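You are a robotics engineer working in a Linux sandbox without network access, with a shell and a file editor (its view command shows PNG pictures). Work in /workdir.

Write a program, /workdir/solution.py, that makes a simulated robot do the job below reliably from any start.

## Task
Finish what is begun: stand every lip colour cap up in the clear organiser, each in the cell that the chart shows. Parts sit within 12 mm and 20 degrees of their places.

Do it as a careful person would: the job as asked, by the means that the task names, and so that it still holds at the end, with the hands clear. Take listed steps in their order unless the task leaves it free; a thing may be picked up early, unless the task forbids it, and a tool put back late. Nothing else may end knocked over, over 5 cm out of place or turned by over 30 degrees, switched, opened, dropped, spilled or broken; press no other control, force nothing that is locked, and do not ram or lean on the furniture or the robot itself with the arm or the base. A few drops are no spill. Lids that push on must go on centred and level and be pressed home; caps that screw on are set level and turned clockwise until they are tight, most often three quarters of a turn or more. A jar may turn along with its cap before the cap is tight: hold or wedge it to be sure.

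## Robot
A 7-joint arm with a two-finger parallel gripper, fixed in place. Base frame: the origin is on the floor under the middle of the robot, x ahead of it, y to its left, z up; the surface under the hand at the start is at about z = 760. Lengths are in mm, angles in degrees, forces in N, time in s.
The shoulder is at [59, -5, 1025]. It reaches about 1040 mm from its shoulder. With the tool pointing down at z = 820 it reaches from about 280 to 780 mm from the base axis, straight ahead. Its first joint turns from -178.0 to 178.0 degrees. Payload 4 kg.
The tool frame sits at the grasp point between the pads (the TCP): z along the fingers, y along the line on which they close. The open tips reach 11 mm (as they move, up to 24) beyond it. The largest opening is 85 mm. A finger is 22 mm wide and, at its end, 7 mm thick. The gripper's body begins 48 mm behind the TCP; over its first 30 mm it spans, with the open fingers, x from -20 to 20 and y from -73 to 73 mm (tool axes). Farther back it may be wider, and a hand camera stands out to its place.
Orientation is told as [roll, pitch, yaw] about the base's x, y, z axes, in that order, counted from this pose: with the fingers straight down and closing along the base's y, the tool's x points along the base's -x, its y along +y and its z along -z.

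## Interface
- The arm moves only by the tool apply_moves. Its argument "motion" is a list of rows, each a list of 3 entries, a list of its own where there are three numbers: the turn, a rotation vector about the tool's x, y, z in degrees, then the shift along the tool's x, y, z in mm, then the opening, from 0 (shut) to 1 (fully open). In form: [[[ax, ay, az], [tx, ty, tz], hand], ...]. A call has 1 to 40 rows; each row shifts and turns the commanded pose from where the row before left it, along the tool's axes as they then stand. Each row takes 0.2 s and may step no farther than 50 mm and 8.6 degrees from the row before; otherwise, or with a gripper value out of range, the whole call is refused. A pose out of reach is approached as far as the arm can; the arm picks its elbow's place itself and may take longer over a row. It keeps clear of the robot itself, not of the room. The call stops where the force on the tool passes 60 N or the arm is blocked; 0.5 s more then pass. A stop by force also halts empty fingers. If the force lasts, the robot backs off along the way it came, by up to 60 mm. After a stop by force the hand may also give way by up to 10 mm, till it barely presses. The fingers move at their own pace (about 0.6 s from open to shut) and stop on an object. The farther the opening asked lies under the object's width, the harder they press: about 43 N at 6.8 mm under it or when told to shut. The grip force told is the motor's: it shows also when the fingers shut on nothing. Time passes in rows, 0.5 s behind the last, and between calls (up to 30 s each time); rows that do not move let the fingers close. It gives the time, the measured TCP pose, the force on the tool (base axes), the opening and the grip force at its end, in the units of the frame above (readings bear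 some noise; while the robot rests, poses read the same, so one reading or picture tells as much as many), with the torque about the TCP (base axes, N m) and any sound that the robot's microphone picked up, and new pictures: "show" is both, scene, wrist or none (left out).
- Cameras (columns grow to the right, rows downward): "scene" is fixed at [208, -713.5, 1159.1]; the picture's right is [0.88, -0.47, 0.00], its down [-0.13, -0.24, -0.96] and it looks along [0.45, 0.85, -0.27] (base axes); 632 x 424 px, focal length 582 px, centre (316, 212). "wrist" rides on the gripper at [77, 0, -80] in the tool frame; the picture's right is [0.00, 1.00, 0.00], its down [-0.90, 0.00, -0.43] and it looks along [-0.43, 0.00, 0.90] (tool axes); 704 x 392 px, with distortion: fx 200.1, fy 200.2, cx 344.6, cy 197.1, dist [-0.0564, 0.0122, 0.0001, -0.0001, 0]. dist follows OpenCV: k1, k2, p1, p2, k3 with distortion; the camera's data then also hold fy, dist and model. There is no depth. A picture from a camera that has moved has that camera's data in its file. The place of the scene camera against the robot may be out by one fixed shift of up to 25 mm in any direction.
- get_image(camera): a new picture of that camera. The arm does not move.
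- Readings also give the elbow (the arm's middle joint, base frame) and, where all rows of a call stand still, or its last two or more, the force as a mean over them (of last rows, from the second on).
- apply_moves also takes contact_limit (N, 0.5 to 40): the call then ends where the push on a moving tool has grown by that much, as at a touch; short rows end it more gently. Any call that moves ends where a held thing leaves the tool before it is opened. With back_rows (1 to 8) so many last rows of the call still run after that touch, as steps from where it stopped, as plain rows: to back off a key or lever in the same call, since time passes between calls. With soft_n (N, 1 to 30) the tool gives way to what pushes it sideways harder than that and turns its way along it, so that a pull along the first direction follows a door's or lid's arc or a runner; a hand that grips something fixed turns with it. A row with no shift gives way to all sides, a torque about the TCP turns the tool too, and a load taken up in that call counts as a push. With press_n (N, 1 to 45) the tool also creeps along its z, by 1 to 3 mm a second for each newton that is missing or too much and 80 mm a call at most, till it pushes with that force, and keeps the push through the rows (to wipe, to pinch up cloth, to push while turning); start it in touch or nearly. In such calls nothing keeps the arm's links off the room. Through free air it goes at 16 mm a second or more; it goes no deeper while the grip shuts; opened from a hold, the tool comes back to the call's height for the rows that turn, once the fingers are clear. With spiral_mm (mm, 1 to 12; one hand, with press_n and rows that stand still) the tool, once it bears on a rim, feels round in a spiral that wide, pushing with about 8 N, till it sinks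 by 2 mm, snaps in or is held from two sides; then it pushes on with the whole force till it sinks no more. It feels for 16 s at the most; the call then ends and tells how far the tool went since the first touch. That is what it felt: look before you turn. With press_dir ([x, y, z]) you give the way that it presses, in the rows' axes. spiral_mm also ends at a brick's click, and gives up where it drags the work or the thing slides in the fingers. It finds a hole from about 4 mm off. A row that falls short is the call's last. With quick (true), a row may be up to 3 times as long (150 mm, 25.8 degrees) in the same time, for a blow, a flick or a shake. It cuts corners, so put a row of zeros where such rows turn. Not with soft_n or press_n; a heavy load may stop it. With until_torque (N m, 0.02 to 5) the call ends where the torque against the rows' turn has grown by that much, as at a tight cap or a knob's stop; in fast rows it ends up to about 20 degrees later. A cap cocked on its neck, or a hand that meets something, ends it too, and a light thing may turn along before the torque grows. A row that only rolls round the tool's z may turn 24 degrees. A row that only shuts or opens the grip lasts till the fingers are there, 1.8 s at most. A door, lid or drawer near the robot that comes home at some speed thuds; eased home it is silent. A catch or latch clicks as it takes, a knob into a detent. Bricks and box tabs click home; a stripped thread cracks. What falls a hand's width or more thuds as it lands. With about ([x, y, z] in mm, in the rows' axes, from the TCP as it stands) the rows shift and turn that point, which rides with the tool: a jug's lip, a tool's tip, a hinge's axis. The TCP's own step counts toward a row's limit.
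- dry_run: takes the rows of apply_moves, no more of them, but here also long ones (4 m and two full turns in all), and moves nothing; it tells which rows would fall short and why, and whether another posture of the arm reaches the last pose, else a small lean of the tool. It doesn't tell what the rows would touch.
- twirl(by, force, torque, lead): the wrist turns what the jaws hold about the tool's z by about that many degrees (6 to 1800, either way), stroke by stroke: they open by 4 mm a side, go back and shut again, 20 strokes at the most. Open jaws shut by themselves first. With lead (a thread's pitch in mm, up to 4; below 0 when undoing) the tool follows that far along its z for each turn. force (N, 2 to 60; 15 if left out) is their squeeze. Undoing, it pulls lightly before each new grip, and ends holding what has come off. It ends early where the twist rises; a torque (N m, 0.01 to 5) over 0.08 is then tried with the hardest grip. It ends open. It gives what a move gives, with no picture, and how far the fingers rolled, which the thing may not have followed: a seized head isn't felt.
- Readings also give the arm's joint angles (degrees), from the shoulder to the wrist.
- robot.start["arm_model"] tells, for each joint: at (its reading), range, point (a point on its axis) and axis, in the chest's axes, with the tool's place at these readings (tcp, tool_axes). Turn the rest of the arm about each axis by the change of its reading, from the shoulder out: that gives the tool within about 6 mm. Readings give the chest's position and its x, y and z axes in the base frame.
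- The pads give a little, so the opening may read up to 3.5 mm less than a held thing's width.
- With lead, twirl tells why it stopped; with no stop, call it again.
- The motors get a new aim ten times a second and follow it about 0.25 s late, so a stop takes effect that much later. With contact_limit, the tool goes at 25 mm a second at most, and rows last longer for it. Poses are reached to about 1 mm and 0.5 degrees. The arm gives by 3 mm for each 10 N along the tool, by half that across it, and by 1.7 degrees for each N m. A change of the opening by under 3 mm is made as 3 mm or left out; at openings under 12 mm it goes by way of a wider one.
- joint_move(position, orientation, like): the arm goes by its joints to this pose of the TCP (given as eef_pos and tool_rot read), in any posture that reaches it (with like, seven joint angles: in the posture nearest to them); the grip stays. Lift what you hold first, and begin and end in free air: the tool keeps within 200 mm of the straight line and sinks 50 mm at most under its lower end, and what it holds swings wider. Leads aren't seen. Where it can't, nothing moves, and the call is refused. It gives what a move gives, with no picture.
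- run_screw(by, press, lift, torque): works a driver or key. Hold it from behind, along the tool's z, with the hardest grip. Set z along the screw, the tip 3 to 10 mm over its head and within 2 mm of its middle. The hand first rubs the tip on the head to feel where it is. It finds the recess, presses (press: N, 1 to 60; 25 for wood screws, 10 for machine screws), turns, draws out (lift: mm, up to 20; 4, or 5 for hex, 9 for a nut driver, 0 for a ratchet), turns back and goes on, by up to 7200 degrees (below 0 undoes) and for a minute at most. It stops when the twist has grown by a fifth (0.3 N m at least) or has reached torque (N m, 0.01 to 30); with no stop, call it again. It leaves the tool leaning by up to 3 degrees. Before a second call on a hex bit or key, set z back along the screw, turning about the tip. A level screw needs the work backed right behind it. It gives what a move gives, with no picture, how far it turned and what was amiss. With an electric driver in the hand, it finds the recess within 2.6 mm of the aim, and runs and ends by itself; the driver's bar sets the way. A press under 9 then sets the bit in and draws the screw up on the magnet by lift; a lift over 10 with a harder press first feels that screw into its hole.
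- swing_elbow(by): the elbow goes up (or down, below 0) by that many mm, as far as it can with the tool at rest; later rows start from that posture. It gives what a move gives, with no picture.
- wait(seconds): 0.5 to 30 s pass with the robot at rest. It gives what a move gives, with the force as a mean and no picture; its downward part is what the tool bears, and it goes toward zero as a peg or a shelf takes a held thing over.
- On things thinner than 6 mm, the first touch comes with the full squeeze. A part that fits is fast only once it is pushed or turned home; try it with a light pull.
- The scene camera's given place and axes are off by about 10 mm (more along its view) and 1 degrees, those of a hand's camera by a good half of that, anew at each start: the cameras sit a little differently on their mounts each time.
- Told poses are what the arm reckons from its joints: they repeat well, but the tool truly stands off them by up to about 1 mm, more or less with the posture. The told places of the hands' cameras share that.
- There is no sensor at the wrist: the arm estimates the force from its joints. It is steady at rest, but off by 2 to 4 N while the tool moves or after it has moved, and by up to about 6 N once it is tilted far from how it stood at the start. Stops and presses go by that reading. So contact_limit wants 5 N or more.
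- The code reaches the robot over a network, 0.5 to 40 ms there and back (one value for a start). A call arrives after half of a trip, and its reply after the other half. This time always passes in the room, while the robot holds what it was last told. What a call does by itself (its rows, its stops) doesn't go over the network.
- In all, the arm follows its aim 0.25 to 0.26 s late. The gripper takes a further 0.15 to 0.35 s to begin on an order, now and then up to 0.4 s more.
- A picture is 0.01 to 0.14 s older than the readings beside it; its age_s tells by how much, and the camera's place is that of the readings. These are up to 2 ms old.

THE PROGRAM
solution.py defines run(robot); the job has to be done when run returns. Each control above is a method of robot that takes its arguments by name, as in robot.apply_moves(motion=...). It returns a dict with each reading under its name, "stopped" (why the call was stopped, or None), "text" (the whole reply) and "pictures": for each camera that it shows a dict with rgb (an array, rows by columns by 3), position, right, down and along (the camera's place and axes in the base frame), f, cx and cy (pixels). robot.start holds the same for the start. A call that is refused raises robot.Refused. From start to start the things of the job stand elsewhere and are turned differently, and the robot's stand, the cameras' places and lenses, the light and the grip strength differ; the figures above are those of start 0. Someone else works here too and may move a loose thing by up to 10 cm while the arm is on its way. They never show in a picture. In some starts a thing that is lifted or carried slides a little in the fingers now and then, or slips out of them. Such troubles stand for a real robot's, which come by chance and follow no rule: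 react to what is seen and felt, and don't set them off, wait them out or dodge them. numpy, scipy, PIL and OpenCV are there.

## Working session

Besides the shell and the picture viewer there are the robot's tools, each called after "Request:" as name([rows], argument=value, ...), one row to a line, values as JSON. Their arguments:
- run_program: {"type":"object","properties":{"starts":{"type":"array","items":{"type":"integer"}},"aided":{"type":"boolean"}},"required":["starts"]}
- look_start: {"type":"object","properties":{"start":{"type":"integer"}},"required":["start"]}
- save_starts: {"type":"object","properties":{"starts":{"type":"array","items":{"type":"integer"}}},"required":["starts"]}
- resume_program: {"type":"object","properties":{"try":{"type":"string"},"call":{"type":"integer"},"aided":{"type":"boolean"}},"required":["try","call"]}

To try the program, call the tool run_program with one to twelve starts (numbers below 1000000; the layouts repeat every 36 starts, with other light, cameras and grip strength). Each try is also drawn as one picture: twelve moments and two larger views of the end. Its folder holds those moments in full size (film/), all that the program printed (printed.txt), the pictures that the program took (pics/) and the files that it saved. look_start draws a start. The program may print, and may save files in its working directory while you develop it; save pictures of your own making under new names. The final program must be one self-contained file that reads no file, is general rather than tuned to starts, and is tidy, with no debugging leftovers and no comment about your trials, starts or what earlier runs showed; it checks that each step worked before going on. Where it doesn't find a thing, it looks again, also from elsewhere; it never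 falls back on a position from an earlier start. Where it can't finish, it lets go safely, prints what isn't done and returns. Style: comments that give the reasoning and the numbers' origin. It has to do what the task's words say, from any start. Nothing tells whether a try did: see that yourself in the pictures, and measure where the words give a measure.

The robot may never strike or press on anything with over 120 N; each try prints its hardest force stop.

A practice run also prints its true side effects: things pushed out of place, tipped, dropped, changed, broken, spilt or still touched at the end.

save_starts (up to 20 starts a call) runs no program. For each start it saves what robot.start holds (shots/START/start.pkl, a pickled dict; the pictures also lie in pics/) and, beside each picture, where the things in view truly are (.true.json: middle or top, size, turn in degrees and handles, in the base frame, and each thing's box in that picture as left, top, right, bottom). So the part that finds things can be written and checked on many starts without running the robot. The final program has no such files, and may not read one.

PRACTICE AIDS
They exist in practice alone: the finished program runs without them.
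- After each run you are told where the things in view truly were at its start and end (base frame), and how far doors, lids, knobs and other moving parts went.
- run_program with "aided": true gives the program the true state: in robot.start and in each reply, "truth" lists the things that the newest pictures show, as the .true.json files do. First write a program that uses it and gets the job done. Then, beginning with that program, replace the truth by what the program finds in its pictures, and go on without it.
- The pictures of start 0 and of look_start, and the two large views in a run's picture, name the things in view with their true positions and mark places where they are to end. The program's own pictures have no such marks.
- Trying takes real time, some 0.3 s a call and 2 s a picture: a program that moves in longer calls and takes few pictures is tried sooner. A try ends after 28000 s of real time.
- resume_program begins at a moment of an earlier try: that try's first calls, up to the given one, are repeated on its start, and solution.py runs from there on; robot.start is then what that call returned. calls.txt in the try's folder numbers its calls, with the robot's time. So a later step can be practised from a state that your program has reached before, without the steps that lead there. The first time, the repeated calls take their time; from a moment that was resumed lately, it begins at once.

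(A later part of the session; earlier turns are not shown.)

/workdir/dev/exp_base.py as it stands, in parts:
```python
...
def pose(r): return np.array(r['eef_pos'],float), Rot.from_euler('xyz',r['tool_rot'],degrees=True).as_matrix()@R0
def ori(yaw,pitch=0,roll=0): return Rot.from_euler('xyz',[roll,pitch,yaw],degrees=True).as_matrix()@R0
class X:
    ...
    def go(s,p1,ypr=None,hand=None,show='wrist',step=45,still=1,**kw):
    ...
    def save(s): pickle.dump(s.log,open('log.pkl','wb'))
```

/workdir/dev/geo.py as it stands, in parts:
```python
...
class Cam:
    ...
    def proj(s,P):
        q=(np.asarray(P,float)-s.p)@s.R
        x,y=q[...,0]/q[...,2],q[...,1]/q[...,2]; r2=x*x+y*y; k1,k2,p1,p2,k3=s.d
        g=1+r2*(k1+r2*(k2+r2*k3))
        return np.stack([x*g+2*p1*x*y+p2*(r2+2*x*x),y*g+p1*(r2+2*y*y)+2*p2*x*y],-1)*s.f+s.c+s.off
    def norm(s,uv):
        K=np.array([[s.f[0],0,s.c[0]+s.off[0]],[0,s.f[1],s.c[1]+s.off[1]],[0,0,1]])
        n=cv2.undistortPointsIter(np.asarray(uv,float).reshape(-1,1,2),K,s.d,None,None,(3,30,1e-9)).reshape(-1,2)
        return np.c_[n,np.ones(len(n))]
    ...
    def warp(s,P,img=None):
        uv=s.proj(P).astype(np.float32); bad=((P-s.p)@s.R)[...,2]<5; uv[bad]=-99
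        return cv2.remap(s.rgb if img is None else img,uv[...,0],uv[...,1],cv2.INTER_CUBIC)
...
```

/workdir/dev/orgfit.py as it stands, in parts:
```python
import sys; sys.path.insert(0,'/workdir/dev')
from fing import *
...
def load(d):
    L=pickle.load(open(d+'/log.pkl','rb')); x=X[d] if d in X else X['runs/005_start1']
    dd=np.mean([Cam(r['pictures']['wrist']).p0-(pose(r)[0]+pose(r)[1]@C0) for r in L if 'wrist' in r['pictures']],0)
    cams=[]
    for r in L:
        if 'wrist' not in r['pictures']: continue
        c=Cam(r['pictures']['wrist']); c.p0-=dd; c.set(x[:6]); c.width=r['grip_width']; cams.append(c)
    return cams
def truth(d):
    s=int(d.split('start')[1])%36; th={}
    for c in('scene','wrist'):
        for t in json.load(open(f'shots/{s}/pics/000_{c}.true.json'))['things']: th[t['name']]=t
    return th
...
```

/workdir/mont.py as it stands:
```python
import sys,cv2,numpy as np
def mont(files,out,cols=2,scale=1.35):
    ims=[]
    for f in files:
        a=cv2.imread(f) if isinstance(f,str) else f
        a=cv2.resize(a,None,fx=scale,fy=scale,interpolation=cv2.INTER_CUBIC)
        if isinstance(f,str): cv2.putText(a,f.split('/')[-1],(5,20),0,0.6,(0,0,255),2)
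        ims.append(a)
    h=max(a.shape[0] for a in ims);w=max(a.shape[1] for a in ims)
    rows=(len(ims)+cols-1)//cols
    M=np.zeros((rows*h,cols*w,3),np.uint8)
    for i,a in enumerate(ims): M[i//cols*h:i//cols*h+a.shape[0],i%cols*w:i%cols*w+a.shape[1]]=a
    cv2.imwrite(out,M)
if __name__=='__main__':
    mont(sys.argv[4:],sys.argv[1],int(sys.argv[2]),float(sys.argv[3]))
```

View /tmp/a.png

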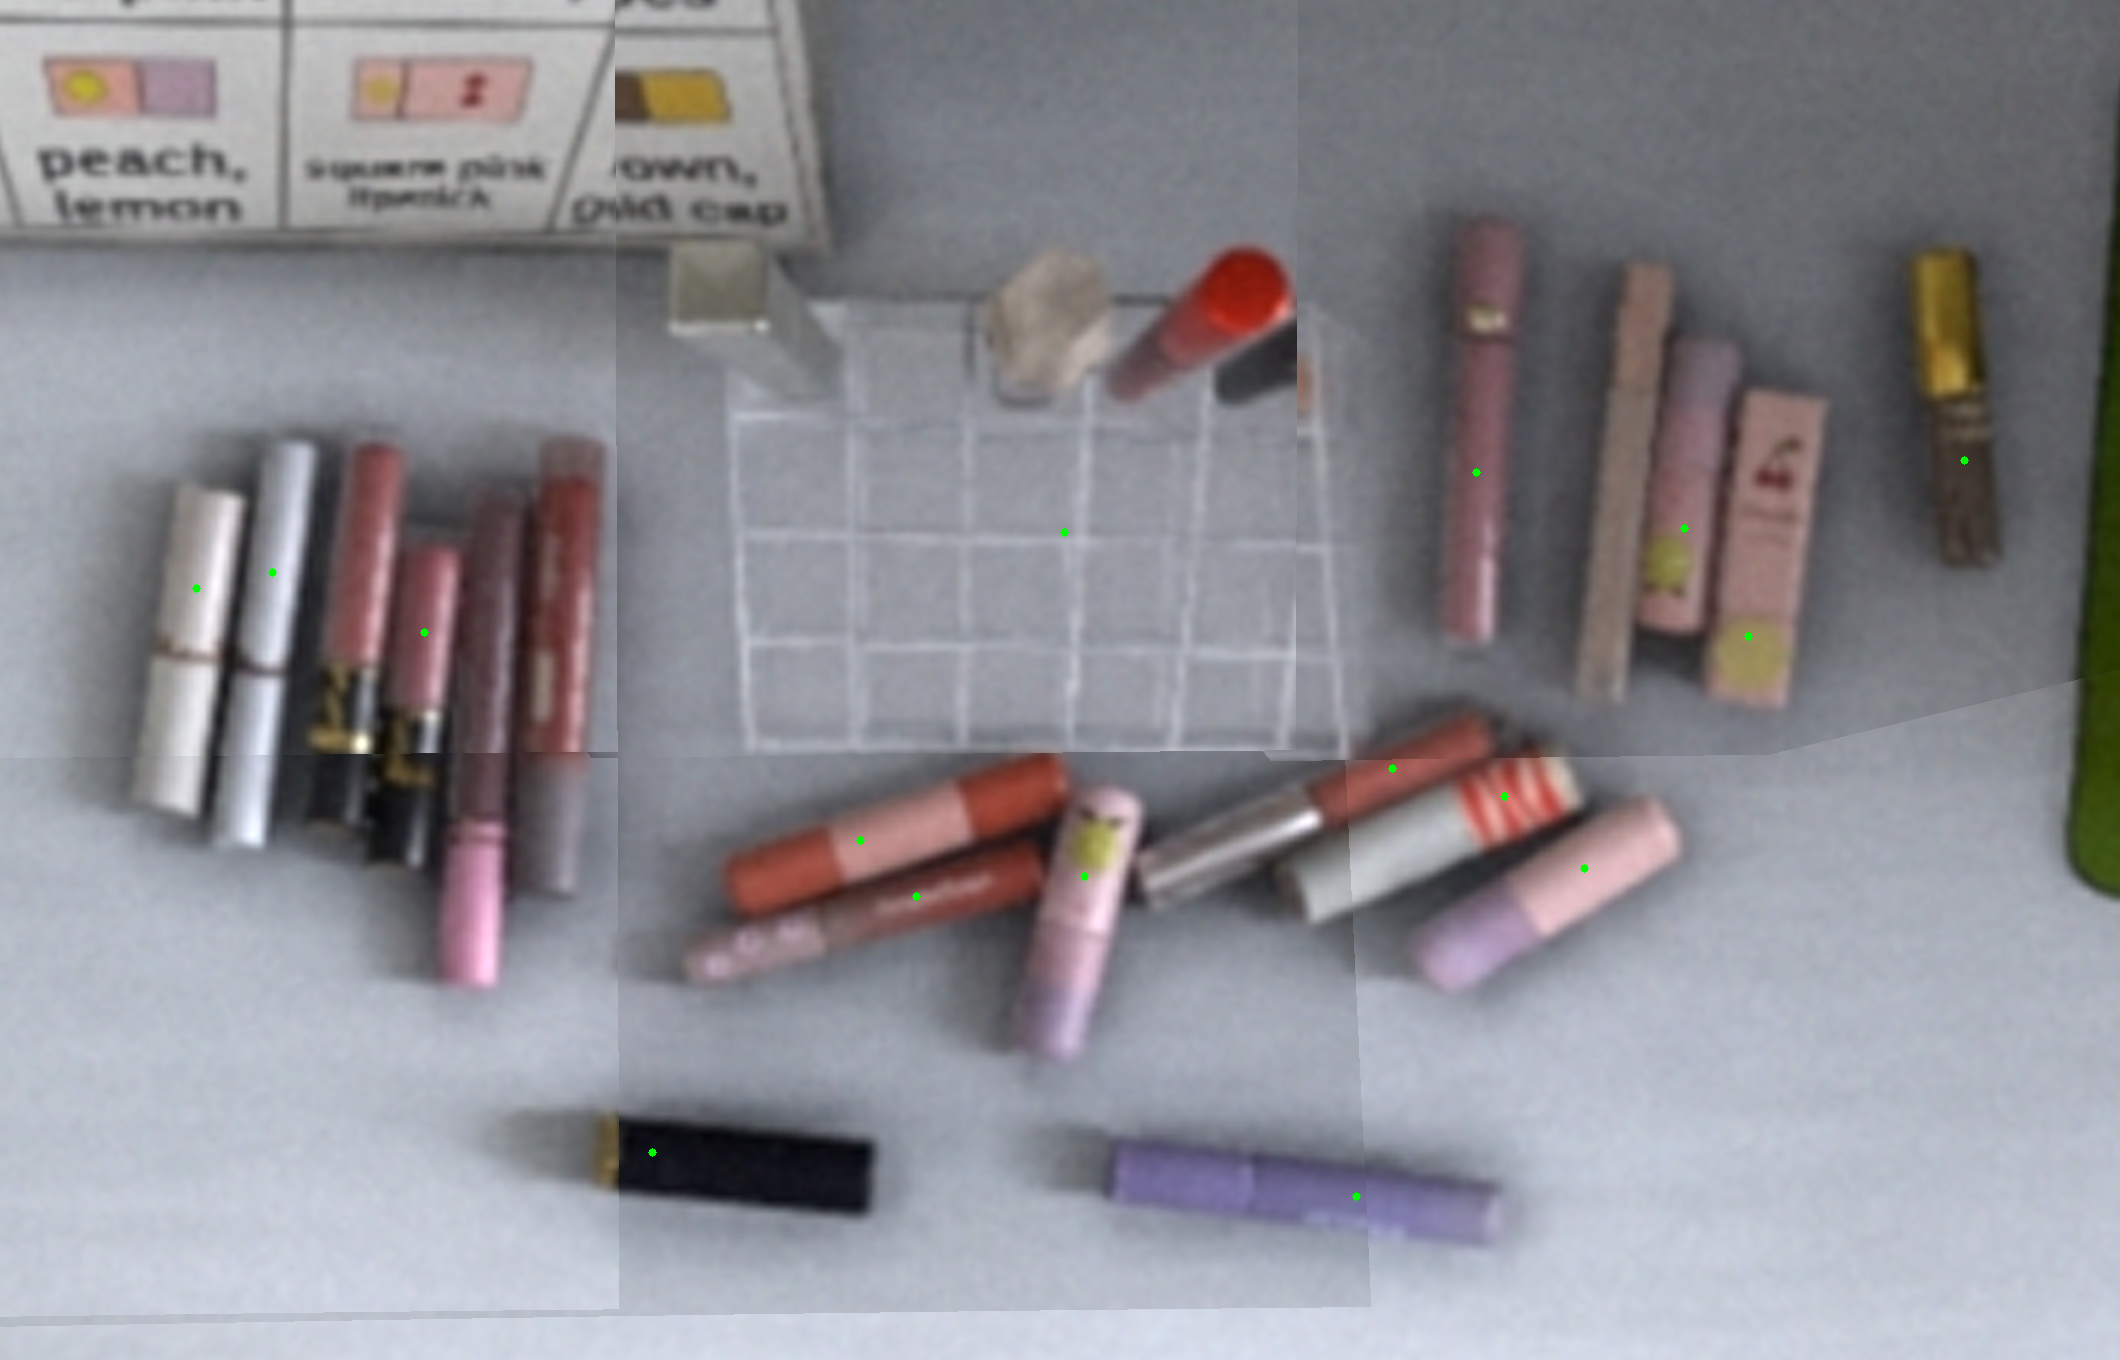

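```bash
cd /workdir; cat dev/exp_base.py > solution.py; cat >> solution.py <<'E'
def run(robot):
    x=X(robot)
    x.go([600,0,1020],(0,0),still=2)
    sg=1 if x.last['joint angles'][6]<0 else -1
    x.go([560,100*sg,1000],(sg*90,0),still=2,show=None)
    x.go([500,0,950],(sg*180,20),still=2)
    def cam(cx,cy,z=815):
        x.go([cx-45,cy,z],(sg*180,20),still=2)
    for c in [(540,70),(540,-100),(610,-140),(600,-40),(610,20),(640,160),(690,160)]: cam(*c)
    x.go([650,330,815],(sg*180,20),still=2)
    x.go([650,420,815],(sg*180,20),still=2)
    x.go([520,200,850],(sg*180,20),still=2,show=None)
    x.go([520,-200,850],(sg*180,20),still=2,show=None)
    for c in [(680,-200),(720,-200)]: cam(*c)
    x.go([520,-200,900],(sg*180,20),still=2,show=None)
    x.go([520,200,900],(sg*180,20),still=2,show=None)
    x.go([560,150,830],(sg*90 if sg>0 else -270,0),still=2,show='both')
    x.go([560,150,900],(-90 if sg<0 else 270,0),still=2,show=None)
    x.go([640,180,830],(-90 if sg<0 else 270,0),still=2,show='wrist')
    x.go([640,220,830],(-90 if sg<0 else 270,0),still=2,show='wrist')
    x.go([640,220,900],(90 if sg>0 else -270,0),still=2,show=None)
    x.go([640,220,830],(90 if sg>0 else -270,0),still=2,show='wrist')
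    x.go([640,270,830],(90 if sg>0 else -270,0),still=2,show='wrist')
    x.go([640,0,1020],(90 if sg>0 else -270,0),still=2,show=None)
    x.save()
E
```

```text
(no output)
```

Request:
run_program(starts=[19], aided=true)

```text
start 19: the program ran to its end; ended at 59 s after 26 calls; force stops 0; side effects: none; picture: runs/006_start19/film.png
truly, at the start (base frame, mm): clear lipstick organiser middle [697.0, -36.0, 791.0], turned -91.0 degrees; black lipstick middle [542.0, 67.0, 770.0], turned 175.0 degrees; pale pink lemon-print lip gloss middle [611.0, -41.0, 769.0], turned 76.0 degrees; lilac-cap lip gloss middle [613.0, -166.0, 769.0], turned 32.0 degrees; peach lemon-print lip gloss middle [698.0, -191.0, 769.0], turned -97.0 degrees; square pink lipstick middle [671.0, -207.0, 771.0], turned -98.0 degrees; gold-cap lip gloss middle [715.0, -261.0, 768.0], turned -85.0 degrees; crusted cream lip oil middle [683.0, 181.0, 768.0], turned 81.0 degrees; silver-cap lip gloss middle [638.0, -118.0, 768.0], turned 24.0 degrees; purple lip cream middle [531.0, -109.0, 768.0], turned -7.0 degrees; coral and pink lip tint middle [620.0, 15.0, 768.0], turned -161.0 degrees; flower-cap lip gloss middle [606.0, 1.0, 767.0], turned 15.0 degrees; red-striped lip tint middle [631.0, -146.0, 769.0], turned 24.0 degrees; crusted white lip tint middle [687.0, 162.0, 766.0], turned 82.0 degrees; clear pink lip gloss middle [712.0, -139.0, 768.0], turned -93.0 degrees; short pink black-cap lip gloss middle [672.0, 124.0, 768.0], turned 83.0 degrees
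truly, at the end (base frame, mm): clear lipstick organiser middle [697.0, -36.0, 791.0], turned -91.0 degrees; black lipstick middle [542.0, 67.0, 770.0], turned 175.0 degrees; pale pink lemon-print lip gloss middle [611.0, -41.0, 769.0], turned 76.0 degrees; lilac-cap lip gloss middle [613.0, -166.0, 769.0], turned 32.0 degrees; peach lemon-print lip gloss middle [698.0, -191.0, 769.0], turned -97.0 degrees; square pink lipstick middle [671.0, -207.0, 771.0], turned -98.0 degrees; gold-cap lip gloss middle [715.0, -261.0, 768.0], turned -85.0 degrees; crusted cream lip oil middle [683.0, 181.0, 768.0], turned 81.0 degrees; silver-cap lip gloss middle [638.0, -118.0, 768.0], turned 24.0 degrees; purple lip cream middle [531.0, -109.0, 768.0], turned -7.0 degrees; coral and pink lip tint middle [620.0, 15.0, 768.0], turned -161.0 degrees; flower-cap lip gloss middle [606.0, 1.0, 767.0], turned 15.0 degrees; red-striped lip tint middle [631.0, -146.0, 769.0], turned 24.0 degrees; crusted white lip tint middle [687.0, 162.0, 766.0], turned 82.0 degrees; clear pink lip gloss middle [712.0, -139.0, 768.0], turned -93.0 degrees; short pink black-cap lip gloss middle [672.0, 124.0, 768.0], turned 83.0 degrees
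```

```bash
cd /workdir; cat > /tmp/o.py <<'E'
import sys; sys.path.insert(0,'/workdir/dev')
from orgfit import *
X['runs/006_start19']=X['runs/005_start19']
d='runs/006_start19'; cs=load(d); th=truth(d); known=set(th)
for r in pickle.load(open(d+'/log.pkl','rb')):
    for t in r.get('truth',[]):
        if t['name'] not in known: print({k:v for k,v in t.items() if k!='box'}); known.add(t['name']); th[t['name']]=t
th.setdefault('mauve',dict(centre=[657,108,768],yaw=84,size=[14,14,85]))
th.setdefault('darkred',dict(centre=[677,91,768],yaw=85,size=[16,16,85]))
th.setdefault('beige',dict(centre=[693,-175,768],yaw=-96,size=[13,13,80]))
th.setdefault('long red black-cap lip gloss',dict(centre=[690,139,768],yaw=83,size=[16,16,68]))
pickle.dump(th,open('dev/th19.pkl','wb'))
ims=[];K=6
for n,t in th.items():
    if 'organ' in n or t.get('tilt',90)<45: continue
    a=np.radians(t['yaw']+90); u=np.array([np.cos(a),np.sin(a),0]); v=np.array([-u[1],u[0],0]); foot=np.array(t['centre'])-u*t['size'][2]/2
    s=np.arange(-10,140,1/K); w=np.arange(-15,15,1/K)
    P=foot+s[None,:,None]*u-w[:,None,None]*v
    mid=foot+u*45
    c=min((c for c in cs if (c.proj(np.array([foot,foot+u*100]))[:,1]<225).all() and (c.proj(np.array([foot,foot+u*100]))[:,1]>0).all() and c.R[2,2]<-.9),key=lambda c:np.linalg.norm(c.p-mid)+np.linalg.norm((c.p-mid)[:2]))
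    im=np.clip(c.warp(P)*1.4,0,255).astype(np.uint8)[...,::-1].copy()
    for q in range(0,140,10): cv2.line(im,((q+10)*K,0),((q+10)*K,14 if q%50==0 else 7),(0,255,0),1)
    cv2.putText(im,n+' '+str(t['size'])+' cam s=%.0f t=%.0f h=%.0f'%((c.p-foot)@u,(c.p-foot)@v,c.p[2]-768),(5,175),0,.5,(0,0,255),1)
    ims.append(im)
sys.path.insert(0,'/workdir')
from mont import mont
mont(ims,'/tmp/a.png',2,1)
E
python3 /tmp/o.py
```

```text
(no output)
```

View /tmp/a.png

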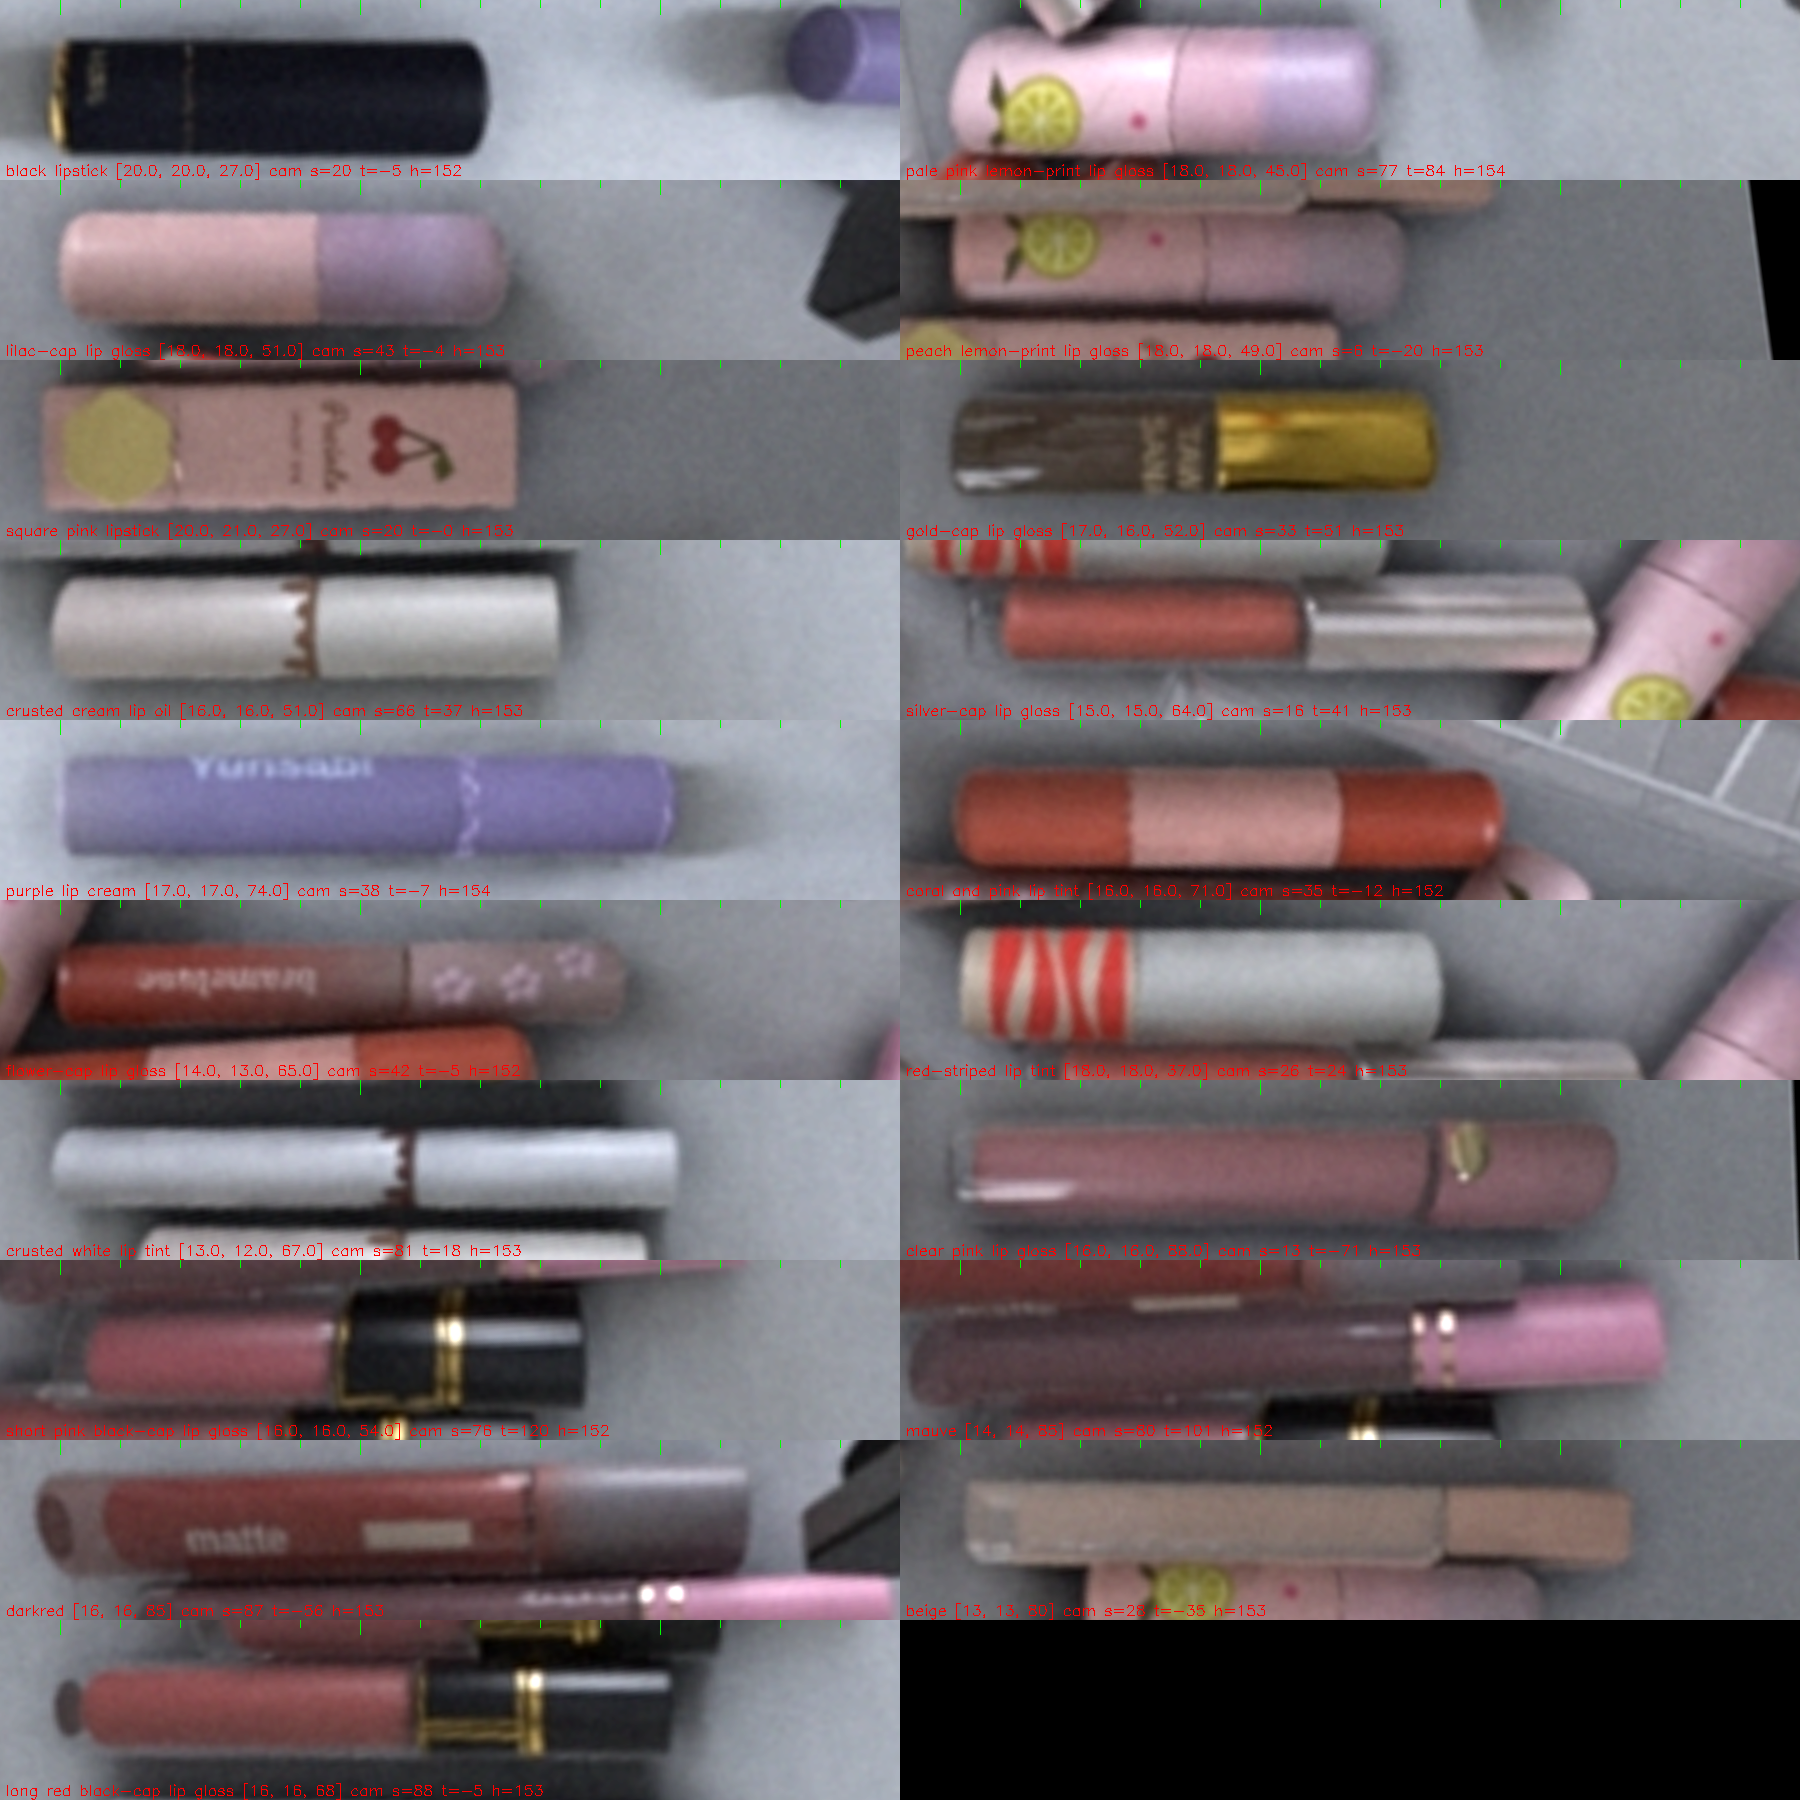

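```bash
cd /workdir; cat dev/exp_base.py > solution.py; cat >> solution.py <<'E'
def tip(w): return 10.5+math.sqrt(57.5**2-(w/2-5.7)**2)-44.1
def run(robot):
    x=X(robot); x.go([600,0,1020],(0,0),show=None)
    sg=1 if x.last['joint angles'][6]<0 else -1
    TH=28; 
    def job(c,yaw,body,L,d,row,col,s_grip,open_extra=8):
        h=yaw+90; u=np.array([math.cos(math.radians(h)),math.sin(math.radians(h)),0]); foot=np.array([c[0],c[1],760+d/2])-u*body/2
        g=foot+u*s_grip; g[2]=761.5+tip(d)
        # tool +x is -(cos yaw, sin yaw): yaw=h puts camera on the foot side
        y=(sg*h)%360; flip=0
        if y>270 or y<70: y=(y+180)%360; flip=1
        y*=sg
        x.go([g[0],g[1],950],(y,0),hand=(d+open_extra)/85,show=None)
        x.go(g+[0,0,25],(y,0)); x.go(g,(y,0),contact_limit=12,show=None)
        x.go(pose(x.last)[0],(y,0),hand=(d-7)/85,still=3,show='wrist')
        x.go(g+[0,0,70],(y,0),show='wrist')
        # stage with the cap toward the robot
        ys=sg*(180 if not flip else (0 if abs(y)<180 else 360)); 
        if flip: ys=sg*20 if abs(y)<180 else sg*340
        hs=ys+180*flip; us=np.array([math.cos(math.radians(hs)),math.sin(math.radians(hs)),0])
        st=np.array([480,300,g[2]+.3])
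        x.go([500,g[1],880],(y,0),show=None); x.go(st+[0,0,60],(ys,0),show=None); x.go(st+[0,0,8],show=None); x.go(st,contact_limit=8,show=None)
        x.go(pose(x.last)[0],hand=(d+12)/85,still=3,show=None); x.go(st+[0,0,50],show='wrist')
        top=st+us*(L-s_grip); top[2]=760+d/2
        yt=sg*((sg*hs)%360); R=ori(yt,90-TH)
        # pad's low corner 1.5 mm over the table, the tube's axis enters the pad 19 mm from its top
        corner=np.array([-11,0,tip(d)]); cz=(R@corner)[2]; z=760.2-cz
        k=(top[2]-z-R[2,2]*tip(d))/R[2,0]; entry=np.array([k,0,tip(d)])
        p=top-us*18-R@entry
        x.go(p+[0,0,70],(yt,90-TH),show=None); x.go(p+[0,0,20],show='both'); x.go(p,contact_limit=8,show=None)
        x.go(pose(x.last)[0],hand=(d-7)/85,still=3,show='both')
        p,R=pose(x.last); ft=R.T@(top-us*L-p)
        x.go(p+[0,0,60],show='wrist'); x.go([520,250,950],(yt,20),show=None); x.go([560,100,960],(0,-TH),show=None)
        a=math.radians(-1.2); o=np.array([697,-36,760.]); cell=o+Rot.from_euler('z',a).apply([-37.5+25*row,62.5-25*col,0])
        Rp=ori(-1.2,-TH); rim=28+10*row+12
        q=cell-Rp@ft
        x.go(q+[0,0,rim+12],(-1.2,-TH),still=2,show='both')
        x.go(q+[0,0,rim+11],(-1.2,-TH),still=2,show=None)
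        r=x.go(q+[0,0,-3],contact_limit=6,show='both')
        p,R=pose(x.last); print('row',row,'col',col,'foot',(p+R@ft-cell).round(1),r['stopped'],r['wrist_force'],r['grip_width'])
        x.go(p+[0,0,1.0],show=None); x.go(pose(x.last)[0],hand=(d+6)/85,still=3,show='wrist'); p,R=pose(x.last)
        x.go(p-R[:,2]*50,show='both',step=12); x.go([520,100,980],(0,0),show=None); x.save()
    job((712,-139),-93,88,108,16,2,1,40)
    job((683,181),81,51,83,16,1,0,41,4)
    job((531,-109),-7,74,101,17,1,2,50)
    job((542,67),175,27,70.5,20,0,0,35)
E
```

```text
(no output)
```

Request:
run_program(starts=[19], aided=true)

```text
start 19: the program crashed; ended at 31 s after 14 calls; force stops 0; side effects: none; picture: runs/007_start19/film.png
truly, at the start (base frame, mm): clear lipstick organiser middle [697.0, -36.0, 791.0], turned -91.0 degrees; black lipstick middle [542.0, 67.0, 770.0], turned 175.0 degrees; pale pink lemon-print lip gloss middle [611.0, -41.0, 769.0], turned 76.0 degrees; lilac-cap lip gloss middle [613.0, -166.0, 769.0], turned 32.0 degrees; peach lemon-print lip gloss middle [698.0, -191.0, 769.0], turned -97.0 degrees; square pink lipstick middle [671.0, -207.0, 771.0], turned -98.0 degrees; gold-cap lip gloss middle [715.0, -261.0, 768.0], turned -85.0 degrees; crusted cream lip oil middle [683.0, 181.0, 768.0], turned 81.0 degrees; silver-cap lip gloss middle [638.0, -118.0, 768.0], turned 24.0 degrees; purple lip cream middle [531.0, -109.0, 768.0], turned -7.0 degrees; coral and pink lip tint middle [620.0, 15.0, 768.0], turned -161.0 degrees; flower-cap lip gloss middle [606.0, 1.0, 767.0], turned 15.0 degrees; red-striped lip tint middle [631.0, -146.0, 769.0], turned 24.0 degrees; crusted white lip tint middle [687.0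, 162.0, 766.0], turned 82.0 degrees; clear pink lip gloss middle [712.0, -139.0, 768.0], turned -93.0 degrees; short pink black-cap lip gloss middle [672.0, 124.0, 768.0], turned 83.0 degrees
truly, at the end (base frame, mm): clear lipstick organiser middle [698.0, -36.0, 791.0], turned -91.0 degrees; black lipstick middle [542.0, 67.0, 770.0], turned 175.0 degrees; pale pink lemon-print lip gloss middle [611.0, -41.0, 769.0], turned 76.0 degrees; lilac-cap lip gloss middle [613.0, -166.0, 769.0], turned 32.0 degrees; peach lemon-print lip gloss middle [698.0, -191.0, 769.0], turned -97.0 degrees; square pink lipstick middle [671.0, -207.0, 771.0], turned -98.0 degrees; gold-cap lip gloss middle [715.0, -261.0, 768.0], turned -85.0 degrees; crusted cream lip oil middle [683.0, 181.0, 768.0], turned 81.0 degrees; silver-cap lip gloss middle [638.0, -118.0, 768.0], turned 24.0 degrees; purple lip cream middle [531.0, -109.0, 768.0], turned -7.0 degrees; coral and pink lip tint middle [620.0, 15.0, 768.0], turned -161.0 degrees; flower-cap lip gloss middle [606.0, 1.0, 767.0], turned 15.0 degrees; red-striped lip tint middle [631.0, -146.0, 769.0], turned 24.0 degrees; crusted white lip tint middle [687.0, 162.0, 766.0], turned 82.0 degrees; clear pink lip gloss middle [712.0, -139.0, 768.0], turned -93.0 degrees; short pink black-cap lip gloss middle [672.0, 124.0, 768.0], turned 83.0 degrees
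Traceback (most recent call last):
  File "solution.py", line 71, in run
    job((712,-139),-93,88,108,16,2,1,40)
    ~~~^^^^^^^^^^^^^^^^^^^^^^^^^^^^^^^^^
  File "solution.py", line 58, in job
    x.go(p+[0,0,70],(yt,90-TH),show=None); x.go(p+[0,0,20],show='both'); x.go(p,contact_limit=8,show=None)
                                           ~~~~^^^^^^^^^^^^^^^^^^^^^^^^
  File "solution.py", line 27, in go
    return s.rec(s.r.apply_moves(motion=rows,**kw),str(p1.round(1))+str(ypr))
                 ~~~~~~~~~~~~~~~^^^^^^^^^^^^^^^^^^
Refused: row 1 steps farther than a row can; nothing moved
```

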